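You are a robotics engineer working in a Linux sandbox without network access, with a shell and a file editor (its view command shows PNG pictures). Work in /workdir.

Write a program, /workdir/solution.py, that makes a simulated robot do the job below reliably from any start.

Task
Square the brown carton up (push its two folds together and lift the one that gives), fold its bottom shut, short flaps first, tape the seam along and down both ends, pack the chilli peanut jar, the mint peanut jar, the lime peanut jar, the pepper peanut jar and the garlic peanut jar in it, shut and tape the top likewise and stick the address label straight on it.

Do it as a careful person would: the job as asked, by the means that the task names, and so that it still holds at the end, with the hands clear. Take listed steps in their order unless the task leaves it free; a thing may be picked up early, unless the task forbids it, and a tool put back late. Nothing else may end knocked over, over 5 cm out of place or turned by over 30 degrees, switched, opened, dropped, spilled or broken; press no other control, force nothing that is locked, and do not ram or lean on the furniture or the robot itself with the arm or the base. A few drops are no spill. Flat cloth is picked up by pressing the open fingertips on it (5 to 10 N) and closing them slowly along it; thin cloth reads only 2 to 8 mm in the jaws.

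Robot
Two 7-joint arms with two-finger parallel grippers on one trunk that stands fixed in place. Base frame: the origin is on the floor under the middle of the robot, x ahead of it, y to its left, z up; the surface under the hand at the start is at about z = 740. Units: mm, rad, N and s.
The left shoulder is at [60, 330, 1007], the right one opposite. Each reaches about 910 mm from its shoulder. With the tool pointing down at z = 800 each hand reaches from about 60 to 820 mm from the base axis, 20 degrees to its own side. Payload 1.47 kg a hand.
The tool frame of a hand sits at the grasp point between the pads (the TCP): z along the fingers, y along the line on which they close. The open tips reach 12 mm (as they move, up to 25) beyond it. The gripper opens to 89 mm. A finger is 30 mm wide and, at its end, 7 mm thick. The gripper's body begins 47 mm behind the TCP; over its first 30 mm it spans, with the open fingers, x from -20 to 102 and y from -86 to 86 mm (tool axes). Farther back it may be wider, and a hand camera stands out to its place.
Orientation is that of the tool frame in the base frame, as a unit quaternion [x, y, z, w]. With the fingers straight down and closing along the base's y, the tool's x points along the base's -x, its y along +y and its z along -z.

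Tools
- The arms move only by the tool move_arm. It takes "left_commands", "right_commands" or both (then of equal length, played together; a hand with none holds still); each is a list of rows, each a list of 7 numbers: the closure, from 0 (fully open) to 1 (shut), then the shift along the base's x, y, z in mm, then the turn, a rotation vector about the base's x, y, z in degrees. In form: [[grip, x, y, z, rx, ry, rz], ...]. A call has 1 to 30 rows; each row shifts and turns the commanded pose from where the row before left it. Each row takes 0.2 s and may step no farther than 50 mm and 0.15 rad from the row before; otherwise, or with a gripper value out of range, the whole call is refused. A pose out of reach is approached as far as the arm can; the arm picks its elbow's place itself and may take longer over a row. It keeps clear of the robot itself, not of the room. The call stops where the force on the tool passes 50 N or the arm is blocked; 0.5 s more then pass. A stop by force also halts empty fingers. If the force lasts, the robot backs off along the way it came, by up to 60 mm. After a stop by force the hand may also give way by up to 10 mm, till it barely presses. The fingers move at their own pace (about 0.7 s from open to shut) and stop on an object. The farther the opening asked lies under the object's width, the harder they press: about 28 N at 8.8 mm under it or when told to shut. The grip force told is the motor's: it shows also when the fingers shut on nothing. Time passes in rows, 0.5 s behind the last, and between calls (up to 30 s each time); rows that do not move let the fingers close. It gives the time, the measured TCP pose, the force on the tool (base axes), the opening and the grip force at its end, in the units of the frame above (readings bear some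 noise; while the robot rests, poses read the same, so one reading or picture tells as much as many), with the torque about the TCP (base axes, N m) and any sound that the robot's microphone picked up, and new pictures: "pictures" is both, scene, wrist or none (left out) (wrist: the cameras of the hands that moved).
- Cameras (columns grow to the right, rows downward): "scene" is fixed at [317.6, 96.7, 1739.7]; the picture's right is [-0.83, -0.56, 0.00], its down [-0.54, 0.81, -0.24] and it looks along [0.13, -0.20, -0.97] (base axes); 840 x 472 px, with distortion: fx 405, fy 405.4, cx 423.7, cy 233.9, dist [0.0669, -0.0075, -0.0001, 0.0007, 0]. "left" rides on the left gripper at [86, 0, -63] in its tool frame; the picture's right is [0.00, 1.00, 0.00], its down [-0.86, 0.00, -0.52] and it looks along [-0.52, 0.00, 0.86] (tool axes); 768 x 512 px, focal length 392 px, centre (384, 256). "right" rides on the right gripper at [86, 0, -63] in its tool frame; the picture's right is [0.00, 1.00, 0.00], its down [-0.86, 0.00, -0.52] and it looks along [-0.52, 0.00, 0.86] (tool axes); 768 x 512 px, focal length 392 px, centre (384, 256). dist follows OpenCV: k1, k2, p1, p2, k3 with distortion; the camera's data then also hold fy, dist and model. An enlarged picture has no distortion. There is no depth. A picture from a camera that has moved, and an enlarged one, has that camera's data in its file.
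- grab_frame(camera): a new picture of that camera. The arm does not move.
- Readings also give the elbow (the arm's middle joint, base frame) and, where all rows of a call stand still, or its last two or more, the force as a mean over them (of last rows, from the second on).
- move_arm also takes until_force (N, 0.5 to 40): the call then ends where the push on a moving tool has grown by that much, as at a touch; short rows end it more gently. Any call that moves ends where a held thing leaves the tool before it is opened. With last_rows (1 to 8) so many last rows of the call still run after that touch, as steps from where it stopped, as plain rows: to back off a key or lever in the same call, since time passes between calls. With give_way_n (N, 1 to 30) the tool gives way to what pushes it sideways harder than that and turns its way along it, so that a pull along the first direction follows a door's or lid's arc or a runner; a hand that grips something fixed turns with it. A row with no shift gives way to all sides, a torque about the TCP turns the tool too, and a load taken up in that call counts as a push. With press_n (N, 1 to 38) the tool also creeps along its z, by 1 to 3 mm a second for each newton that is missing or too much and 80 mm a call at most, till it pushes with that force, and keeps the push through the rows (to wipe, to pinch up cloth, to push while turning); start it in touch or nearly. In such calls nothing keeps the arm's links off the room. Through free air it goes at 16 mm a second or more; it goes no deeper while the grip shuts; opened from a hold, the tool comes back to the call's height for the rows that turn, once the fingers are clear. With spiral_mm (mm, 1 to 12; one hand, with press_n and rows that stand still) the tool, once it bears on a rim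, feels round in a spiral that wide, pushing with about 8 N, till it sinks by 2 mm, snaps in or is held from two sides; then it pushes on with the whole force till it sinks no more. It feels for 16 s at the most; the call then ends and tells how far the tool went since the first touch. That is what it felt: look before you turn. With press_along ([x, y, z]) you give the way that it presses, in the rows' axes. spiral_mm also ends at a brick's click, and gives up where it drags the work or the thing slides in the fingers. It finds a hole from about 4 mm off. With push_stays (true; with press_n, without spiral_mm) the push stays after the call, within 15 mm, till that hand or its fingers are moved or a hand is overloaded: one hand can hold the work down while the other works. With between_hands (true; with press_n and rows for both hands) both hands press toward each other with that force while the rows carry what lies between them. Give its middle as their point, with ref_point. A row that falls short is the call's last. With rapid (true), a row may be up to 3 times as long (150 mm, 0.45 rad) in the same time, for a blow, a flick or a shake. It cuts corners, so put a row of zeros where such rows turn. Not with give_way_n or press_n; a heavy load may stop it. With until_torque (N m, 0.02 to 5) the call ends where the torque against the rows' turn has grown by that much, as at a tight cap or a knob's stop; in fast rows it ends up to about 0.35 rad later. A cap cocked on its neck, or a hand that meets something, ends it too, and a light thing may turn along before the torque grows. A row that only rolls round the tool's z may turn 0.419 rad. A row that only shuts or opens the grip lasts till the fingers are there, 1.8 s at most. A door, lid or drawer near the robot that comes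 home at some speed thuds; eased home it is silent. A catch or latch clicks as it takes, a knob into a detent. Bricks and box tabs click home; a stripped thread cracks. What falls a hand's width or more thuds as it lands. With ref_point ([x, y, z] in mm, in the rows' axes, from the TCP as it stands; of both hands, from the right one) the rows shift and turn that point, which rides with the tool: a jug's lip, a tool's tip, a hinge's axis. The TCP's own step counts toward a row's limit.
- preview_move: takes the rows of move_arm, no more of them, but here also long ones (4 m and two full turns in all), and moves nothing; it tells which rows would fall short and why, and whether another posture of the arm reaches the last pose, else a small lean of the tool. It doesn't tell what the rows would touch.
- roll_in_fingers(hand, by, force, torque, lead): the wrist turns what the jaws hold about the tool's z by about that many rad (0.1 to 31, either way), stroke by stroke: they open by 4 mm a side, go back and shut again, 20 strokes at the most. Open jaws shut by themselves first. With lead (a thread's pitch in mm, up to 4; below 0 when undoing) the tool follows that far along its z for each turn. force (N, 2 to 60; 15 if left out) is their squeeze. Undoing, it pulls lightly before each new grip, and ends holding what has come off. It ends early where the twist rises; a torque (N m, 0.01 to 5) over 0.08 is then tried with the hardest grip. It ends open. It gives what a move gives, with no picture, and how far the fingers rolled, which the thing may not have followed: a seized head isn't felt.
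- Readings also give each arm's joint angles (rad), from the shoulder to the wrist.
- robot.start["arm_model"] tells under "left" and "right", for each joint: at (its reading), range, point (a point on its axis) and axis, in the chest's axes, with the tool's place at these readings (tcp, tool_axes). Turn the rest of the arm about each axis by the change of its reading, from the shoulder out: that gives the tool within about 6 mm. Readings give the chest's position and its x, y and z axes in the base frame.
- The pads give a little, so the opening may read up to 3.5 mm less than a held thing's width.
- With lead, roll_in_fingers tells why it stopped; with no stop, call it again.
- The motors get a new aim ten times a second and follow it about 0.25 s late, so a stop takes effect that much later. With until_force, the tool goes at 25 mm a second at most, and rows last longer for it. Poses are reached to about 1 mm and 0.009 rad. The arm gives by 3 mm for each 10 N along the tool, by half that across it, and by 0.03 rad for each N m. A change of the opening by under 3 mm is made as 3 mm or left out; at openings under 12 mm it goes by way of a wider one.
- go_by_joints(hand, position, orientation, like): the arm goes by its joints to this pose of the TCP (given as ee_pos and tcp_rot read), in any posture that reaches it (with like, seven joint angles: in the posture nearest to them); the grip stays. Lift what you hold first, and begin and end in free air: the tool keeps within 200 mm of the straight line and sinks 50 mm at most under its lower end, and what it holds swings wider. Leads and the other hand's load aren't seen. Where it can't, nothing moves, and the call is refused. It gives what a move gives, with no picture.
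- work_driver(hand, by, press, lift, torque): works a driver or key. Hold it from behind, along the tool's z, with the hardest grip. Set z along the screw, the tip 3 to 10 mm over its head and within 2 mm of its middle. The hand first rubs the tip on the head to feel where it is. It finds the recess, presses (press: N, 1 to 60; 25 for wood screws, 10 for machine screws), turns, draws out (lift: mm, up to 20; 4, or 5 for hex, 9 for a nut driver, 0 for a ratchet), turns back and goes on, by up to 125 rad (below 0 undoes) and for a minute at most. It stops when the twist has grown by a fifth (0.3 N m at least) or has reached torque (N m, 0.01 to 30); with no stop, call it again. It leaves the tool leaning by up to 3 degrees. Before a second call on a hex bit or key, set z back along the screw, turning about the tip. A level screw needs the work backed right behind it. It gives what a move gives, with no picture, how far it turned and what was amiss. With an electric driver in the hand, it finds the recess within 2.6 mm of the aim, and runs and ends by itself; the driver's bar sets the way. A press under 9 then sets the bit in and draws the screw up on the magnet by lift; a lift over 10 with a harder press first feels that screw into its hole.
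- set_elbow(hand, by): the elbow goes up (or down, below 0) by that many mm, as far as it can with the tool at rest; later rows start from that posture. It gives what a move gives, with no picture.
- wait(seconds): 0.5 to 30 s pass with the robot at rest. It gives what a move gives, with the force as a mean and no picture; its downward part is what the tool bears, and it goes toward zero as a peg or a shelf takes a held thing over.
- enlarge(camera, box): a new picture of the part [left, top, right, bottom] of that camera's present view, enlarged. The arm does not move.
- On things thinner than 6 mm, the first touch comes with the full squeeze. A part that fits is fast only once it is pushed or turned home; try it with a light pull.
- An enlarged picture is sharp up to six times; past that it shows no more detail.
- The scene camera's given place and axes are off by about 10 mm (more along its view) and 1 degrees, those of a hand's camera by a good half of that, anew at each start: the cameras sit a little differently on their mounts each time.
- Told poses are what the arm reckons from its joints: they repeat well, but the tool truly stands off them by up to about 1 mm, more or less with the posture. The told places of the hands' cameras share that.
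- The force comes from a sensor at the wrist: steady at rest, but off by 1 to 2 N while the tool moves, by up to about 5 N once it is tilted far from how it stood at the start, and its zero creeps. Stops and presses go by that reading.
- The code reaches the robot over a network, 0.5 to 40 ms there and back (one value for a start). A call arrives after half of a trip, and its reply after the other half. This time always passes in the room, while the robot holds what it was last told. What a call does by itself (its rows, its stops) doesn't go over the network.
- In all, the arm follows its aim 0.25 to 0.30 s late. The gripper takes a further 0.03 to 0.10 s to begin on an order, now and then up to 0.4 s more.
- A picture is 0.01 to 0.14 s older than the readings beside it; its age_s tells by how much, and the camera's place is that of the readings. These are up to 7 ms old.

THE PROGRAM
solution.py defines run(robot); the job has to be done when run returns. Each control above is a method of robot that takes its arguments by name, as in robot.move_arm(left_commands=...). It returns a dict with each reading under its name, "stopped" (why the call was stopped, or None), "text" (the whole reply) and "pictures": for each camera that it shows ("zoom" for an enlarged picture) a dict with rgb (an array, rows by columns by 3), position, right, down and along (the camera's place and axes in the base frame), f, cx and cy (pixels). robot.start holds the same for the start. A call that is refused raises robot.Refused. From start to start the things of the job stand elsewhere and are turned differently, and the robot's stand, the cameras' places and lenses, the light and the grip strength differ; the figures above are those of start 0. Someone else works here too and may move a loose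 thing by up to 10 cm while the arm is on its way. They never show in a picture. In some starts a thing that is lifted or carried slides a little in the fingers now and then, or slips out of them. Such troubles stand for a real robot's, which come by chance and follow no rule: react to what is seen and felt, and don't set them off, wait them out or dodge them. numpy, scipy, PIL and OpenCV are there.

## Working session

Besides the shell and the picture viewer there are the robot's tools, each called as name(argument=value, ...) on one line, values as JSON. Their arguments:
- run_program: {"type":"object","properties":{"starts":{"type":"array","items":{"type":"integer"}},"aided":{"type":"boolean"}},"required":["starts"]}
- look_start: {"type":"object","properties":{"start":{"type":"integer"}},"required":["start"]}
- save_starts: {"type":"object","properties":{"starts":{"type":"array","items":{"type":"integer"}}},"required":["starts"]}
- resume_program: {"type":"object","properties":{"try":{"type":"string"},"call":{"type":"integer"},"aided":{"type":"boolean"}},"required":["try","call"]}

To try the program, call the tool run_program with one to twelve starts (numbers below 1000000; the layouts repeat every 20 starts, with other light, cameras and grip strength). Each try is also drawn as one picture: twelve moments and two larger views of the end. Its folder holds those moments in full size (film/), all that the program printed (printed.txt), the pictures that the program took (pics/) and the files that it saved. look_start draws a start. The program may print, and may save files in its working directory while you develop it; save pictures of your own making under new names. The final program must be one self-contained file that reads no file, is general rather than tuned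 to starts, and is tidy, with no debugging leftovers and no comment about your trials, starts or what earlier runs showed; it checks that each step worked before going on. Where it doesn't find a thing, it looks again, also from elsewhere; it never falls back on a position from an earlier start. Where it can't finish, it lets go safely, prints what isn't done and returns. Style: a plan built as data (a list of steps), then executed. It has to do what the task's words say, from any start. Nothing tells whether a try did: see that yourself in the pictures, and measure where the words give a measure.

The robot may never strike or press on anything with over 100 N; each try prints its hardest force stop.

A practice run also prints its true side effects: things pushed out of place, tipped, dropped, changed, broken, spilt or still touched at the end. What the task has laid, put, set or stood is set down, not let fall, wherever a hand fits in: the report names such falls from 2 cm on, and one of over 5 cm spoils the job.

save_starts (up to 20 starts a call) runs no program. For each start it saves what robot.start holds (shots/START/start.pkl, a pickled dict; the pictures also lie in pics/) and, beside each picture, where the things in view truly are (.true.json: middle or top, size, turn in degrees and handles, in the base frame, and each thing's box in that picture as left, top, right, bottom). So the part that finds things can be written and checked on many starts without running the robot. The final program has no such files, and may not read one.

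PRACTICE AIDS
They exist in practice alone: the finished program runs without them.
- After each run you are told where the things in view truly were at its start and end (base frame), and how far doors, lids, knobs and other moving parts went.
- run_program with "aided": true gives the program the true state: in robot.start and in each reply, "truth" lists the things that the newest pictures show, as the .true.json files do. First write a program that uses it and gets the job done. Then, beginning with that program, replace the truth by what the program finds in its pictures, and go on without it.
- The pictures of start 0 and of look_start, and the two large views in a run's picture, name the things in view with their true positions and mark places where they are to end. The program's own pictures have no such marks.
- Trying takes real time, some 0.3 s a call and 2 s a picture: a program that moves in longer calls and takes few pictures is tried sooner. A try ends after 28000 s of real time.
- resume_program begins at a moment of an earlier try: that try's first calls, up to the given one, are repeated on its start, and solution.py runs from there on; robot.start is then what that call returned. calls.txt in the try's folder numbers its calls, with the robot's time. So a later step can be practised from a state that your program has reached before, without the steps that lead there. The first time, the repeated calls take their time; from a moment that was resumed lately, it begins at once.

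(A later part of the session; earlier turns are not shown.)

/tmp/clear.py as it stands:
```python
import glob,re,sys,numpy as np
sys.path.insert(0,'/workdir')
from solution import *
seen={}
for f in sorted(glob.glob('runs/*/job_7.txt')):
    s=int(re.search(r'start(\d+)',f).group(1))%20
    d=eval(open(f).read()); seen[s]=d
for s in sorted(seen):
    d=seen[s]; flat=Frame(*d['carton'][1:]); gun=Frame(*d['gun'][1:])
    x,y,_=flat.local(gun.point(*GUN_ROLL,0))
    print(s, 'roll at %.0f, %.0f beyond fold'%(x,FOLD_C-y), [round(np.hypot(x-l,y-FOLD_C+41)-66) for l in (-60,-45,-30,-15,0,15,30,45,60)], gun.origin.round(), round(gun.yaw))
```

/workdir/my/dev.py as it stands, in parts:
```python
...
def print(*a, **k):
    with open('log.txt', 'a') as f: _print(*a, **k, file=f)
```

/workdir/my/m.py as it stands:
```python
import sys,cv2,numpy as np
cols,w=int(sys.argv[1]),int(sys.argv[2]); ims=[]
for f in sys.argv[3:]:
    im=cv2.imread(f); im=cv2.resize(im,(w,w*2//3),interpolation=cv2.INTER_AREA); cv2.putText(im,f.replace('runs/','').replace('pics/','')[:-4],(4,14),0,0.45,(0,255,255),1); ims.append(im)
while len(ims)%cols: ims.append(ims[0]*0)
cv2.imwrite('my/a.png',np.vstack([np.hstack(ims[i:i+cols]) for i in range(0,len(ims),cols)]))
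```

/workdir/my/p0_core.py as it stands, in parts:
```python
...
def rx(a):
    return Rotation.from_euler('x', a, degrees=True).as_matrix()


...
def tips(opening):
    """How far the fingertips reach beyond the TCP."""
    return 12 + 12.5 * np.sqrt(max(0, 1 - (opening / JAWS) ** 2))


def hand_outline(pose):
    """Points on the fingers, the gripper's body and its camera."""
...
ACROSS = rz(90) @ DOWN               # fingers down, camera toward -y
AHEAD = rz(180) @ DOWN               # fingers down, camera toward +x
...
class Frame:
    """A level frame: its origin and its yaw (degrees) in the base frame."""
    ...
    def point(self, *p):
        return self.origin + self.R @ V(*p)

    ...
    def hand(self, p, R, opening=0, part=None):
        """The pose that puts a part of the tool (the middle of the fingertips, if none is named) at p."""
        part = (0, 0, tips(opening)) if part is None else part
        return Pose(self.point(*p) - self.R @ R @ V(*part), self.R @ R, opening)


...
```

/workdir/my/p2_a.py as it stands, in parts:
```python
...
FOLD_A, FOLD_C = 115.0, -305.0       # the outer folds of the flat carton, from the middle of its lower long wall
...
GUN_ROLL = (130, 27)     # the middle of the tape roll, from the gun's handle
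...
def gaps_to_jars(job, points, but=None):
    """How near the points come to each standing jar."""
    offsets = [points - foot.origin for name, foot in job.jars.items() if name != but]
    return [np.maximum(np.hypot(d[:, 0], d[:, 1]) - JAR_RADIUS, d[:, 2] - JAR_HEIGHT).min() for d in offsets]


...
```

```bash
cd /workdir; cp -r my /tmp/my_backup_0720; cat >> /tmp/clear.py <<'E'
print()
class J: pass
def gap(points, foot, radius, height):
    d = points - foot
    return np.maximum(np.hypot(d[:, 0], d[:, 1]) - radius, d[:, 2] - height).min()
L=range(-40,41,5)
for s in sorted(seen)[:16]:
    d=seen[s]; flat=Frame(*d['carton'][1:]); gun=Frame(*d['gun'][1:]); job=J(); job.jars={k:Frame(*v[1:]) for k,v in d['jars'].items()}
    roll=gun.point(*GUN_ROLL,0)
    for back in (12,9):
        gl={l:min(gaps_to_jars(job,hand_outline(flat.hand((l,FOLD_A+5,2),rx(15)@AHEAD,part=(0,6.5,tips(0)))))) for l in L}
        gr={l:gap(hand_outline(flat.hand((l,FOLD_C-back,2),rx(-18)@ACROSS,part=(-15,0,tips(0)))),roll,56,26) for l in L}
        l,r=max(product(L,L),key=lambda x:min(gl[x[0]],gr[x[1]],10)-0.01*(abs(x[0])+abs(x[1]))-0.1*abs(x[0]-x[1]))
        print(s,back,l,r,'%.0f %.0f'%(gl[l],gr[r]), [round(gl[k]) for k in L[::2]], [round(gr[k]) for k in L[::2]])
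E
python3 /tmp/clear.py | tail -32; grep -h "see flat" runs/07[2-9]*/log.txt runs/08*/log.txt | grep -v "^\[7\]" | sed 's/.*err//' | awk '{print}' | tr -d '[]' | awk '{printf "(%s %s) ", $1,$2}'
```

```text
0 12 -25 -25 32 11 [32, 32, 32, 32, 33, 30, 27, 25, 25] [18, 11, 6, -3, -11, -19, -25, -29, -30]
0 9 -25 -25 32 11 [32, 32, 32, 32, 33, 30, 27, 25, 25] [20, 13, 7, -1, -9, -17, -23, -26, -27]
1 12 -20 -20 11 14 [22, 16, 11, 8, 9, 8, 8, 8, 8] [14, 14, 14, 14, 14, 16, 20, 24, 27]
1 9 -20 -20 11 17 [22, 16, 11, 8, 9, 8, 8, 8, 8] [17, 17, 17, 17, 17, 19, 22, 27, 30]
2 12 -40 -40 21 -1 [21, 21, 21, 21, 21, 13, 7, 2, 1] [-1, -10, -19, -27, -34, -38, -38, -39, -38]
2 9 -40 -40 21 0 [21, 21, 21, 21, 21, 13, 7, 2, 1] [0, -9, -18, -26, -32, -35, -35, -36, -35]
3 12 0 0 42 53 [28, 30, 32, 37, 42, 44, 44, 44, 44] [91, 81, 72, 62, 53, 44, 35, 27, 24]
3 9 0 0 42 54 [28, 30, 32, 37, 42, 44, 44, 44, 44] [92, 82, 73, 63, 54, 45, 36, 27, 26]
4 12 35 35 17 11 [44, 44, 37, 30, 24, 20, 18, 18, 17] [-20, -20, -20, -18, -14, -8, -1, 7, 15]
4 9 35 35 17 13 [44, 44, 37, 30, 24, 20, 18, 18, 17] [-17, -17, -17, -16, -12, -6, 1, 9, 17]
5 12 40 40 44 9 [51, 47, 45, 44, 44, 45, 44, 44, 44] [-39, -39, -38, -33, -25, -17, -7, 2, 9]
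5 9 40 40 44 10 [51, 47, 45, 44, 44, 45, 44, 44, 44] [-36, -36, -35, -31, -24, -15, -6, 3, 10]
6 12 40 40 6 6 [25, 25, 25, 25, 25, 25, 18, 11, 6] [-18, -19, -19, -19, -18, -14, -8, -2, 6]
6 9 35 40 8 8 [25, 25, 25, 25, 25, 25, 18, 11, 6] [-15, -16, -16, -16, -15, -11, -6, 0, 8]
7 12 -40 -40 44 11 [44, 42, 42, 42, 42, 42, 42, 42, 43] [11, 4, -5, -13, -20, -26, -29, -30, -30]
7 9 -40 -40 44 11 [44, 42, 42, 42, 42, 42, 42, 42, 43] [11, 5, -3, -11, -18, -24, -26, -27, -27]
8 12 -25 -25 29 11 [29, 29, 29, 29, 27, 21, 17, 14, 14] [18, 11, 7, -3, -11, -20, -27, -31, -33]
8 9 -25 -25 29 11 [29, 29, 29, 29, 27, 21, 17, 14, 14] [20, 12, 8, -1, -10, -18, -24, -29, -30]
9 12 -10 -10 33 12 [33, 33, 33, 33, 33, 35, 32, 30, 31] [27, 25, 18, 12, 6, 2, -1, -3, -3]
9 9 -5 -5 33 11 [33, 33, 33, 33, 33, 35, 32, 30, 31] [27, 27, 20, 14, 9, 4, 2, 0, 0]
10 12 0 0 41 26 [57, 52, 47, 44, 41, 41, 41, 41, 38] [11, 17, 22, 23, 26, 27, 36, 45, 54]
10 9 0 0 41 27 [57, 52, 47, 44, 41, 41, 41, 41, 38] [13, 19, 23, 23, 27, 29, 37, 46, 55]
11 12 10 10 23 12 [51, 49, 42, 34, 28, 23, 20, 18, 19] [-16, -14, -9, -3, 4, 12, 20, 23, 23]
11 9 5 5 25 10 [51, 49, 42, 34, 28, 23, 20, 18, 19] [-13, -11, -6, -1, 6, 14, 22, 23, 25]
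12 12 -30 -30 15 11 [19, 15, 14, 14, 14, 14, 14, 14, 15] [18, 11, 6, 2, 0, -1, -1, -1, 0]
12 9 -25 -25 14 11 [19, 15, 14, 14, 14, 14, 14, 14, 15] [20, 14, 9, 5, 3, 2, 2, 2, 3]
13 12 0 0 37 19 [17, 19, 24, 30, 37, 38, 38, 38, 38] [34, 27, 23, 20, 19, 11, 8, 2, -7]
13 9 0 0 37 20 [17, 19, 24, 30, 37, 38, 38, 38, 38] [35, 27, 23, 20, 20, 12, 9, 3, -7]
14 12 40 40 29 13 [49, 49, 49, 49, 49, 45, 39, 33, 29] [-22, -22, -22, -20, -16, -11, -3, 5, 13]
14 9 35 35 31 10 [49, 49, 49, 49, 49, 45, 39, 33, 29] [-19, -19, -19, -17, -14, -8, -1, 6, 15]
15 12 0 0 18 18 [17, 17, 18, 21, 18, 17, 17, 17, 16] [27, 27, 27, 24, 18, 11, 5, 1, -2]
15 9 0 0 18 20 [17, 17, 18, 21, 18, 17, 17, 17, 16] [29, 27, 27, 27, 20, 13, 8, 4, 1]
(1.2 3.2) (1.7 2.6) (0.2 2.8) (2.2 2.) (1. 2.9) (-0. 3.2) (0. 3.) (1.2 1.9) (-0.7 1.8) (0.8 2.3) (0.7 2.5) (0.3 3.4) (-0.7 2.2) (-0.1 2.2) (1.7 2.3) (1.8 2.3) (0.7 2.9) (3.3 3.8) (1.1 2.9) (-0.5 2.7) (1.3 2.9) (0.8 3.6) (-0.6 2.4) (1. 2.9) (-0.9 1.9) (0.1 2.3) (0.5 2.4) (1.6 2.1) (1.1 1.5) (1.7 2.3) (2.8 2.9) (1.6 1.5) (0.9 2.6) (1.9 1.4) (2.1 2.) (0.4 3.1) (0.1 2.5) (1.3 2.2) (1.3 1.9) (1.1 2.) (2.8 3.) (-0. 3.4) (0.9 2.1) (-1.3 2.9) 
```

```bash
cd /workdir; cat my/p2_c.py my/p2_d.py; ls runs/087_start101/pics/*.png | xargs -n1 basename | tr '\n' ' '
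```

```text
# ---------------------------------------------------------------- turning over, packing


def quarter_turn(job, middle, there, roll, extent, name):
    """Clasps the carton by its end walls, lifts it, rolls it by a quarter turn and sets it down."""
    arms, style = job.arms, Clasp(45, DOWN, AHEAD)
    body = box(extent[0], (-LONG - 2, LONG + 2), V(0, extent[1]) + TABLE - middle.origin[2], 5)

    def above(frame):
        return both_clasp([(frame.shifted(0, 0, 130), roll + 10)], END_WALL + 40, style)

    for h, (pose,) in above(middle).items():
        arms.swing(h, pose, POSTURES[h + name])
    middle = job.close_in(Shape('carton', [('brown', body)], 20), middle, above)
    arms.go(**both_clasp([(middle, roll)], END_WALL + 16, style), step=20)
    move_clasped(arms, middle, there, roll, 90, TABLE + 178, END_WALL, style)
    arms.go(**both_clasp([(there.shifted(0, 0, 40), roll + 80)], END_WALL + 22, style), step=20)
    away = [(there.at_height(TABLE + 230), roll + 70), (there.at_height(TABLE + 270), -30)]
    arms.go(**both_clasp(away, END_WALL + 40, style))


def turn_over(job):
    """Turns the carton onto its taped bottom, in two quarter turns about its long axis."""
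    middle = Frame((*job.carton.origin[:2], TABLE + 130), job.carton.yaw + 90)
    lying = Frame((470, -218, TABLE + 97), 20)
    quarter_turn(job, middle, lying, -40, ((-SHORT - 2, SHORT + 2), 198), ' at end')
    quarter_turn(job, lying, lying.at_height(TABLE + 68), -55, ((-130, 68), 197), ' at lying end')
    job.carton = Frame((*lying.origin[:2], UPRIGHT), lying.yaw - 90)


JAR_GRIP, LYING_GRIP = 48.0, 33.0   # the height of the TCP on a standing and on a lying jar
JAR_OPEN, LYING_OPEN, JAR_LET_GO = 70.0, 63.0, 60.0
JAR_HELD = 49.3                     # the opening asked of fingers that hold a jar
FLOOR, OVER_FLAPS = TABLE + 8, UPRIGHT + FLAP + 35
# Each jar's place in the carton: u, v, where the hand's camera faces (all in the carton's axes) and the hand's lean.
SLOTS = {
    'chilli': (73, 3, 167, -18),
    'mint': (0, 3, 15, 12),
    'lime': (-62, 4, 0, -10),
    'pepper': (31, 60, -90, -18),
    'garlic': (31, -49, 90, -11),
}
LAID, STOOD = Frame((600, 335, TABLE), 35), Frame((550, 300, TABLE), 8)   # where a fallen jar is laid and stood up


def at_jar(foot, facing, lean, opening=JAR_OPEN, height=JAR_GRIP):
    """The pose that has the fingers round a jar."""
    return Pose(V(*foot) + height * UP, rz(facing + 180) @ ry(lean) @ DOWN, opening)


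def room_at(job, name, pose):
    """How far, up to 14 mm, a hand at a jar keeps from the other jars, the carton, the label feeder and the wall."""
    points = hand_outline(pose)
    blocks = (job.carton, (LONG + 4, SHORT + 4, FLAP + 6)), (job.label.shifted(15, 0, -40), (75, 80, 42))
    gaps = [(np.abs(frame.local(points)) - size).max(1).min() - 5 for frame, size in blocks]
    return min(*gaps, *gaps_to_jars(job, points, name), SIDE_WALL - 10 - points[:, 1].max(), 14)


def clear_for_packing(job):
    job.arms.shift('right', V(0, -120, 30))


def swing_over(arms, pose):
    """Takes the left hand over a pose, high enough for a jar to clear the flaps; near the wall the elbow draws in."""
    x, y, _ = pose.p
    if x < TABLE_EDGE or y > SIDE_WALL - 120:
        raise Failed('the hand has no room over the jar')
    facing = np.degrees(np.arctan2(pose.R[1, 0], pose.R[0, 0]))
    elbow, roll = np.interp(y, (200, 320), (0, -0.5)), np.radians(wrap(facing - bearing('left', pose.p)))
    posture = POSTURES['over jars'] + V(0, 0, elbow, 0, 0, 0, roll)
    arms.rise('left', OVER_FLAPS + JAR_GRIP)
    arms.swing('left', pose._replace(p=V(x, y, OVER_FLAPS + JAR_GRIP)), posture)


def grip_jar(arms, name, pose):
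    """Brings the open fingers down to the pose, feeling their way, shuts them on a jar and lifts it a little."""
    if arms.move('left', pose.shifted(60 * UP), pose, step=5, rest=1, until_force=5):
        arms.shift('left', 60 * UP, step=15)
        raise Missed('something is in the way of the fingers')
    arms.grasp('left', name + ' jar', 2 * JAR_RADIUS, JAR_HELD)
    width = arms.opening('left')
    arms.shift('left', 20 * UP, step=8)
    show(arms, 'lifted %.1f' % arms.reply['left_finger_force'] if not DRY else '', ['left'])
    if arms.opening('left') < width - 1.2:
        set_jar_down(arms, pose)
        raise Missed('the %s jar has slid to the fingertips' % name)


def set_jar_down(arms, pose):
    """Lowers the jar until it touches, at about the pose given, and lets go of it."""
    arms.move('left', pose.opened(JAR_HELD).shifted(30 * UP), step=15, rest=1)
    arms.tare('left')
    if not arms.move('left', pose.opened(JAR_HELD).shifted(-10 * UP), step=3, until_force=3) and not DRY:
        arms.check_hold('left')
    show(arms, 'touch', ['left'])
    arms.release('left', JAR_LET_GO)
    arms.move('left', pose.opened(JAR_LET_GO).shifted(60 * UP), step=10)


def fallen(name):
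    """A jar on its side, with x toward its bottom: its lid, and the whole of it."""
    colour = 'dark' if name == 'pepper' else LIDS[name].colour
    lid = V(*[(x, LID_RADIUS * sin(a), JAR_RADIUS + LID_RADIUS * cos(a))
              for x in (-38, -23) for a in range(-60, 61, 15)])
    body = drum(0, 0, JAR_RADIUS - 1, (-36, 36)) @ ry(90).T + JAR_RADIUS * UP
    return Shape('fallen %s jar' % name, [(colour, lid), ('mottled ' + colour, body)], 12, -0.05)


def stand_jar_up(job, name, jar):
    """Lays a fallen jar where there is room, takes it anew with a slanting hand and stands it up."""
    arms, shape, grip = job.arms, fallen(name), None

    def on_side(jar, height, offset, lean):
        facing = bearing('left', jar.origin) + np.clip(wrap(jar.yaw - bearing('left', jar.origin)), -165, 160)
        return at_jar(jar.point(offset, 0, 0), facing, lean, LYING_OPEN, height)

    def merit(pose):
        wrist = pose.p - WRIST * pose.R[:, 2] - SHOULDERS['left']
        return min(room_at(job, name, pose), np.linalg.norm(wrist) - 280, 690 - np.linalg.norm(wrist + 240 * UP), 5)

    def above(jar):
        nonlocal grip
        grips = product((LYING_GRIP, LYING_GRIP + 8), (0, 18, -8), (0, 15, -15, 30, 45))
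        grip = max(grips, key=lambda grip: merit(on_side(jar, *grip)))
        print('   grip', grip, merit(on_side(jar, *grip)))  #dev
        swing_over(arms, on_side(jar, *grip))
        return dict(left=[on_side(jar, *grip).shifted(100 * UP)])

    jar = job.close_in(shape, jar, above, reach=36, swing=40)
    grip_jar(arms, name, on_side(jar, *grip))
    swing_over(arms, on_side(LAID, *grip))
    set_jar_down(arms, on_side(LAID, *grip))
    jar = job.close_in(shape, LAID, lambda jar: dict(left=[on_side(jar, 130, 0, 20)]), reach=60, swing=40)
    arms.move('left', on_side(jar, 120, -3, 55), turn=5)
    grip_jar(arms, name, on_side(jar, LYING_GRIP, -3, 55))
    arms.move('left', *[at_jar(STOOD.origin, STOOD.yaw, lean, JAR_HELD, 100) for lean in (10, -35)], step=15, turn=5)
    set_jar_down(arms, at_jar(STOOD.origin, STOOD.yaw, -35, height=JAR_HEIGHT / 2 + 3))
    arms.move('left', at_jar(STOOD.origin, STOOD.yaw, -10, height=170))
    return STOOD


def search_jar(job, name):
    """Looks over the board and the table for a jar, stands it up if it has fallen, and returns where it stands."""
    sights = []
    for y in (120, 350):
        swing_over(job.arms, at_jar((490, y - 60, TABLE), 90, 20))
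        sights.append((job.look('left'), Frame((490, y, 0), 0)))

    def best(shape, heights, swing):
        found = [shape.locate(views, middle.at_height(z), 180, swing) for views, middle in sights for z in heights]
        seen, fit = max(found, key=lambda pair: pair[1])
        return seen if fit > shape.least_fit else None

    if seen := best(LIDS[name], (TABLE, BOARD), 0):
        return seen
    if seen := best(fallen(name), [(TABLE + BOARD) / 2], 180):
        return stand_jar_up(job, name, seen)
    raise Failed('the %s jar is not to be found' % name)


def take_jar(job, name):
    """Takes a jar from above, with the lean that it needs in the carton."""
    arms, (_, _, turn, lean), facing = job.arms, SLOTS[name], None

    def merit(jar, facing):
        return room_at(job, name, at_jar(jar.origin, facing, lean)) - 0.02 * abs(facing - job.carton.yaw - turn)

    def above(jar):
        nonlocal facing
        facing = max(bearing('left', jar.origin) + np.arange(-165, 136, 15), key=lambda facing: merit(jar, facing))
        print('   facing', name, round(facing), round(room_at(job, name, at_jar(jar.origin, facing, lean, JAR_OPEN)), 1))  #dev
        swing_over(arms, at_jar(jar.origin, facing, lean))
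        return dict(left=[at_jar(jar.origin + 90 * UP, facing, lean)])

    for _ in range(5):
        try:
            job.jars[name] = job.close_in(LIDS[name], job.jars[name], above, swing=0)
        except Unseen:
            job.jars[name] = search_jar(job, name)
            continue
        if not jars_moved(job):
            return grip_jar(arms, name, at_jar(job.jars[name].origin, facing, lean))
    raise Failed('the %s jar cannot be taken' % name)


def pack_jar(job, name):
    """Stands a jar at its place in the carton, and looks that it stands there."""
    arms, (u, v, turn, lean) = job.arms, SLOTS[name]
    take_jar(job, name)
    swing_over(arms, at_jar(job.carton.point(u, v, 0), job.carton.yaw + turn, lean))
    seen, fit = standing(job.carton, FLAP).locate(job.look('left'), job.carton, 110, 20)
    if fit > 0.7 and not seen.near(job.carton, 12):
        job.carton = seen
    slot = job.carton.at_height(FLOOR).shifted(u, v, 0)
    down, over = [at_jar(slot.at_height(z).origin, slot.yaw + turn, lean, JAR_HELD) for z in (FLOOR, OVER_FLAPS)]
    with suppress(Missed):    # a jar that slips out here may still stand at its place
        arms.move('left', over, step=15)
        set_jar_down(arms, down)
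    arms.move('left', over.opened(JAR_LET_GO), step=25, rest=1)
    job.find(LIDS[name], slot, 'left', reach=24, swing=0)
    del job.jars[name]
# ---------------------------------------------------------------- the label
# The label's own axes, from its middle: x along it, away from the end that overhangs the feeder.

PANEL, PINCH = 38.0, 20.0     # the label bends in thirds; the fingertips end this far from the first bend
LEVEL = V((0, 0, 1), (1, 0, 0), (0, 1, 0))    # fingers along x, closing vertically, camera toward +y
ON_FEEDER, HANGING = (20, 0, 0), (20, 35, 40)     # how steeply the thirds slope down, from the fingers on
LAYING = [HANGING, (23, 28, 24), (26, 18, 9), (30, 6, 0)]
LABEL_PLACE = V(0, -45, LID + 2)     # on the near long flap, in the carton's axes


def bent(slopes):
    """Points along the label from the fingertips to its far end, which stays where it is when the label lies flat."""
    steps = [length * V(cos(a), 0, -sin(a)) for length, a in zip((PINCH, PANEL, PANEL), slopes)]
    return V(1.5 * PANEL, 0, 0) - np.cumsum([V(0, 0, 0)] + steps[::-1], 0)[::-1]


def holding_label(frame, slopes, skew, shift=(0, 0, 0), opening=0):
    return frame.hand(bent(slopes)[0] + shift, ry(slopes[0]) @ rz(skew) @ LEVEL, opening)


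def find_long_edges(view, carton):
    """The shut carton's frame, set midway between the long edges of its top."""
    logs = cv2.GaussianBlur(view.logs, (0, 0), 1)
    steps = np.minimum(np.linalg.norm(cv2.Sobel(logs, -1, 1, 0) + 1j * cv2.Sobel(logs, -1, 0, 1), axis=2), 1.5)
    (left, a), (right, b) = [view.trace(steps, carton.shifted(0, s * (SHORT + 2), LID), 9, 7) for s in (1, -1)]
    print('   edges', carton.local(left.origin), left.yaw, carton.local(right.origin), right.yaw, round(a, 2), round(b, 2))  #dev
    return left.toward(right, 0.5).at_height(carton.origin[2])


def best_skew(label, carton):
    """The least turn of the hand against the label that keeps the wrist clear of the carton."""
    def room(skew):
        pose = holding_label(label, ON_FEEDER, skew)
        axis = carton.local(pose.p - np.outer(range(50, 280, 10), pose.R[:, 2]))
        return np.linalg.norm(np.maximum(np.abs(axis[:, :2]) - (LONG, SHORT), 0), axis=1).min()

    return max(range(0, -41, -4), key=lambda skew: min(room(skew), 65))


def take_label(job):
    """Pinches the label's free end and peels it off the feeder, while the right camera watches."""
    arms = job.arms

    def ready(label):
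        job.skew = best_skew(label, job.carton)
        return dict(left=[holding_label(label, ON_FEEDER, job.skew, (-35, 0, 80), 36)],
                    right=[eye_on(label.origin, 270, 70, 48)])

    poses = ready(job.label)
    arms.rise('left', TABLE + 260)
    arms.swing('left', poses['left'][0].shifted(90 * UP), POSTURES['with label'])
    arms.swing('right', poses['right'][0], POSTURES['at feeder'])
    label = job.label = job.close_in(LABEL, job.label, ready, eyes=['right'])
    print('skew', job.skew)  #dev
    way = [holding_label(label, ON_FEEDER, job.skew, shift, 36) for shift in ((-40, 0, 30), (-35, 0, 0))]
    arms.move('left', *way, step=15)
    arms.move('left', holding_label(label, ON_FEEDER, job.skew, (-2, 0, 0), 36), step=8, rest=1)
    arms.set_jaws('left', 0)
    arms.holds['left'] = LABEL.name
    arms.move('left', holding_label(label, (20, 20, 20), job.skew, (0, 0, 12)), step=5)
    arms.move('left', holding_label(label, (20, 20, 20), job.skew, (-10, 0, 90)), step=20, rest=1)
    show(arms, 'label up', ['left'])  #dev
    if LABEL.locate(job.look('right'), label, 12, 0)[1] > LABEL.least_fit and not DRY:
        arms.holds['left'] = None
        raise Missed('the label is still on the feeder')


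def stick_label(job):
    """Lays the label down from its far end, holds that with the right hand and draws the left hand out."""
    arms = job.arms
    arms.move('right', arms.aim['right'].shifted(V(-30, -80, 40)))
    arms.swing('right', eye_on(job.carton.point(0, -20, 0), 280, job.carton.yaw + 180, 32), POSTURES['over label'])
    job.carton = job.find(standing(job.carton, LID), job.carton, 'right')
    job.carton = find_long_edges(*job.look('right'), job.carton)
    place = aim = job.carton.shifted(*LABEL_PLACE)

    hover = 14 * UP
    hanging = Shape(LABEL.name, [('white', np.vstack([bent(HANGING) + hover + (0, y, 0) for y in (-46, 46)]))], 8)
    arms.go(left=[holding_label(aim, HANGING, job.skew, 45 * UP)],
            right=[eye_on(place.point(-10, 0, 40), 240, place.yaw + 180, 42)], step=25, turn=5)
    for _ in range(3):
        arms.move('left', holding_label(aim, HANGING, job.skew, hover), step=15, rest=2)
        seen = job.find(hanging, place, 'right', reach=24, swing=20)
        snap(job, 'hanging', place)  #dev
        off, turn = place.local(seen.origin), seen.yaw - place.yaw
        if abs(off[1]) < 2.5 and abs(turn) < 1:
            break
        aim = Frame(place.origin + rz(-turn) @ (aim.origin - seen.origin), aim.yaw - turn)
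    arms.move('left', *[holding_label(aim, slopes, job.skew) for slopes in LAYING], step=4, turn=2, rest=1)

    arms.move('right', place.hand((55, 0, 90), AHEAD), place.hand((PANEL, 0, 12), AHEAD), step=20)
    arms.bear_down('right', 20, 7)
    arms.holds['left'] = None
    arms.move('left', holding_label(aim, LAYING[-1], job.skew, (0, 0, 3), 14))
    arms.move('left', holding_label(aim, LAYING[-1], job.skew, (-35, 0, 3), 14), step=4)
    arms.move('left', holding_label(aim, LAYING[-1], job.skew, (-70, 0, 45)), step=20)
    job.label = place


def rub_label(job):
    """Rubs the whole label down from its far end on, while the left hand holds the carton, and checks how it lies."""
    arms, place = job.arms, job.label
    arms.move('left', *[job.carton.hand((-88, 62, z), ry(40) @ LEVEL) for z in (60, 25)], step=25, turn=5)
    arms.bear_down('left', 25, 12)
    arms.press('right', -UP, 7)
    depth = place.local(arms.aim['right'].p)[2] - tips(0)
    lanes = [(x, side * 38 * (-1) ** k, depth) for k, x in enumerate((42, 21, 0, -21, -42)) for side in (1, -1)]
    for ends in zip(lanes[::2], lanes[1::2]):
        arms.move('right', *[place.hand(p, AHEAD) for p in ends], step=8, rest=1)
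        show(arms, 'rubbed', K=place)  #dev
    arms.go(**{h: [arms.aim[h].shifted(25 * UP)] for h in HANDS}, step=15)
    arms.go(left=[arms.aim['left'].shifted(job.carton.R @ V(-40, 60, 90))],
            right=[eye_on(place.origin, 260, place.yaw + 180, 30)], rest=1)
    seen = job.find(LABEL, place, 'right', reach=24, swing=20)
    snap(job, 'stuck', place)  #dev
    if not seen.near(place, 15, 4):
        raise Failed('the label does not lie straight at its place')
000_left.png 000_right.png 000_scene.png 003_left.png 003_right.png 004_left.png 004_right.png 006_left.png 006_right.png 007_left.png 007_right.png 008_left.png 008_right.png 017_left.png 018_right.png 019_left.png 088_left.png 089_right.png 097_left.png 098_right.png 119_left.png 124_right.png 134_left.png 137_left.png 175_left.png 187_right.png 193_left.png 194_right.png 198_left.png 199_right.png 215_left.png 216_right.png 232_left.png 233_right.png 240_left.png 241_right.png 247_left.png 248_left.png 255_left.png 263_left.png 268_left.png 269_left.png 275_left.png 284_left.png 288_left.png 289_left.png 295_left.png 304_left.png 308_left.png 309_left.png 316_left.png 324_left.png 329_left.png 330_left.png 336_left.png 345_left.png 350_left.png 351_right.png 357_left.png 358_right.png 375_left.png 380_right.png 390_left.png 423_left.png 434_right.png 441_right.png 447_right.png 450_right.png 451_right.png 455_right.png 480_right.png 
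```

View /workdir/runs/087_start101/film.png

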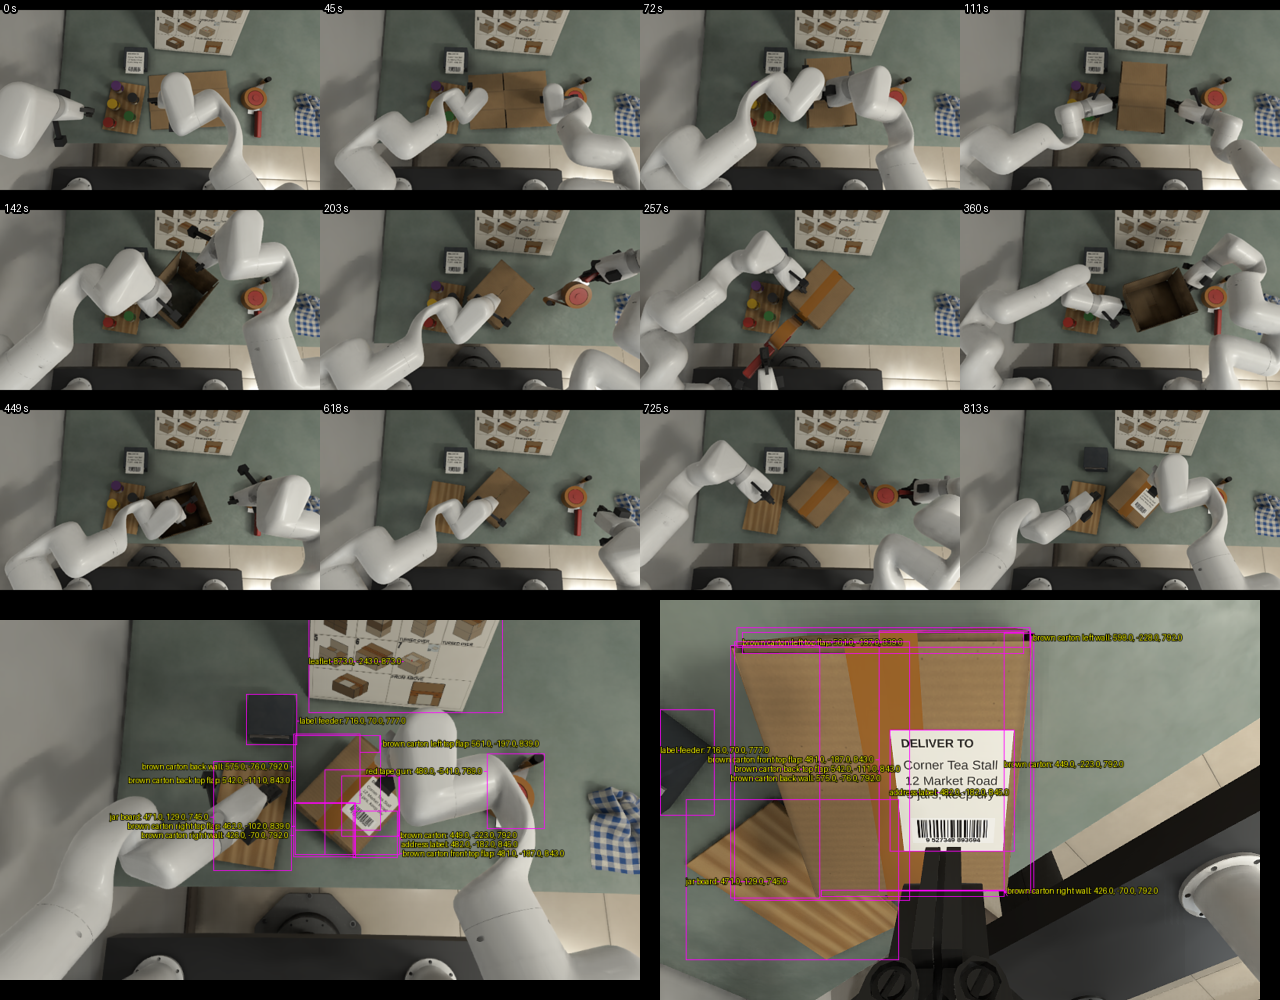

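```bash
cd /workdir; d=runs/087_start101/pics; python3 my/m.py 4 480 $d/{175_left,193_left,194_right,198_left,199_right,215_left,216_right,232_left,233_right,345_left,350_left,423_left,441_right,447_right,450_right,480_right}.png; for f in 175_left 193_left 194_right 198_left 199_right 215_left 216_right 232_left 233_right 345_left 350_left 423_left 441_right 447_right 450_right 480_right; do echo $f $(cut -c1-40 $d/$f.json); done
```

```text
175_left {"position": [509.0, -85.0, 1070.9], "ri
193_left {"position": [269.0, -78.8, 1007.1], "ri
194_right {"position": [706.0, -263.5, 1092.7], "r
198_left {"position": [275.4, -82.3, 1006.6], "ri
199_right {"position": [711.5, -271.7, 1092.3], "r
215_left {"position": [297.0, -40.4, 947.4], "rig
216_right {"position": [564.4, -423.6, 1067.0], "r
232_left {"position": [377.2, -125.7, 1099.6], "r
233_right {"position": [579.6, -302.7, 1083.3], "r
345_left {"position": [491.3, -157.2, 1064.9], "r
350_left {"position": [348.3, -45.9, 1099.4], "ri
423_left {"position": [518.6, -83.3, 976.8], "rig
441_right {"position": [621.6, -116.6, 996.3], "ri
447_right {"position": [621.5, -116.6, 996.3], "ri
450_right {"position": [608.4, -262.4, 1076.9], "r
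480_right {"position": [575.3, -267.8, 1069.8], "r
```

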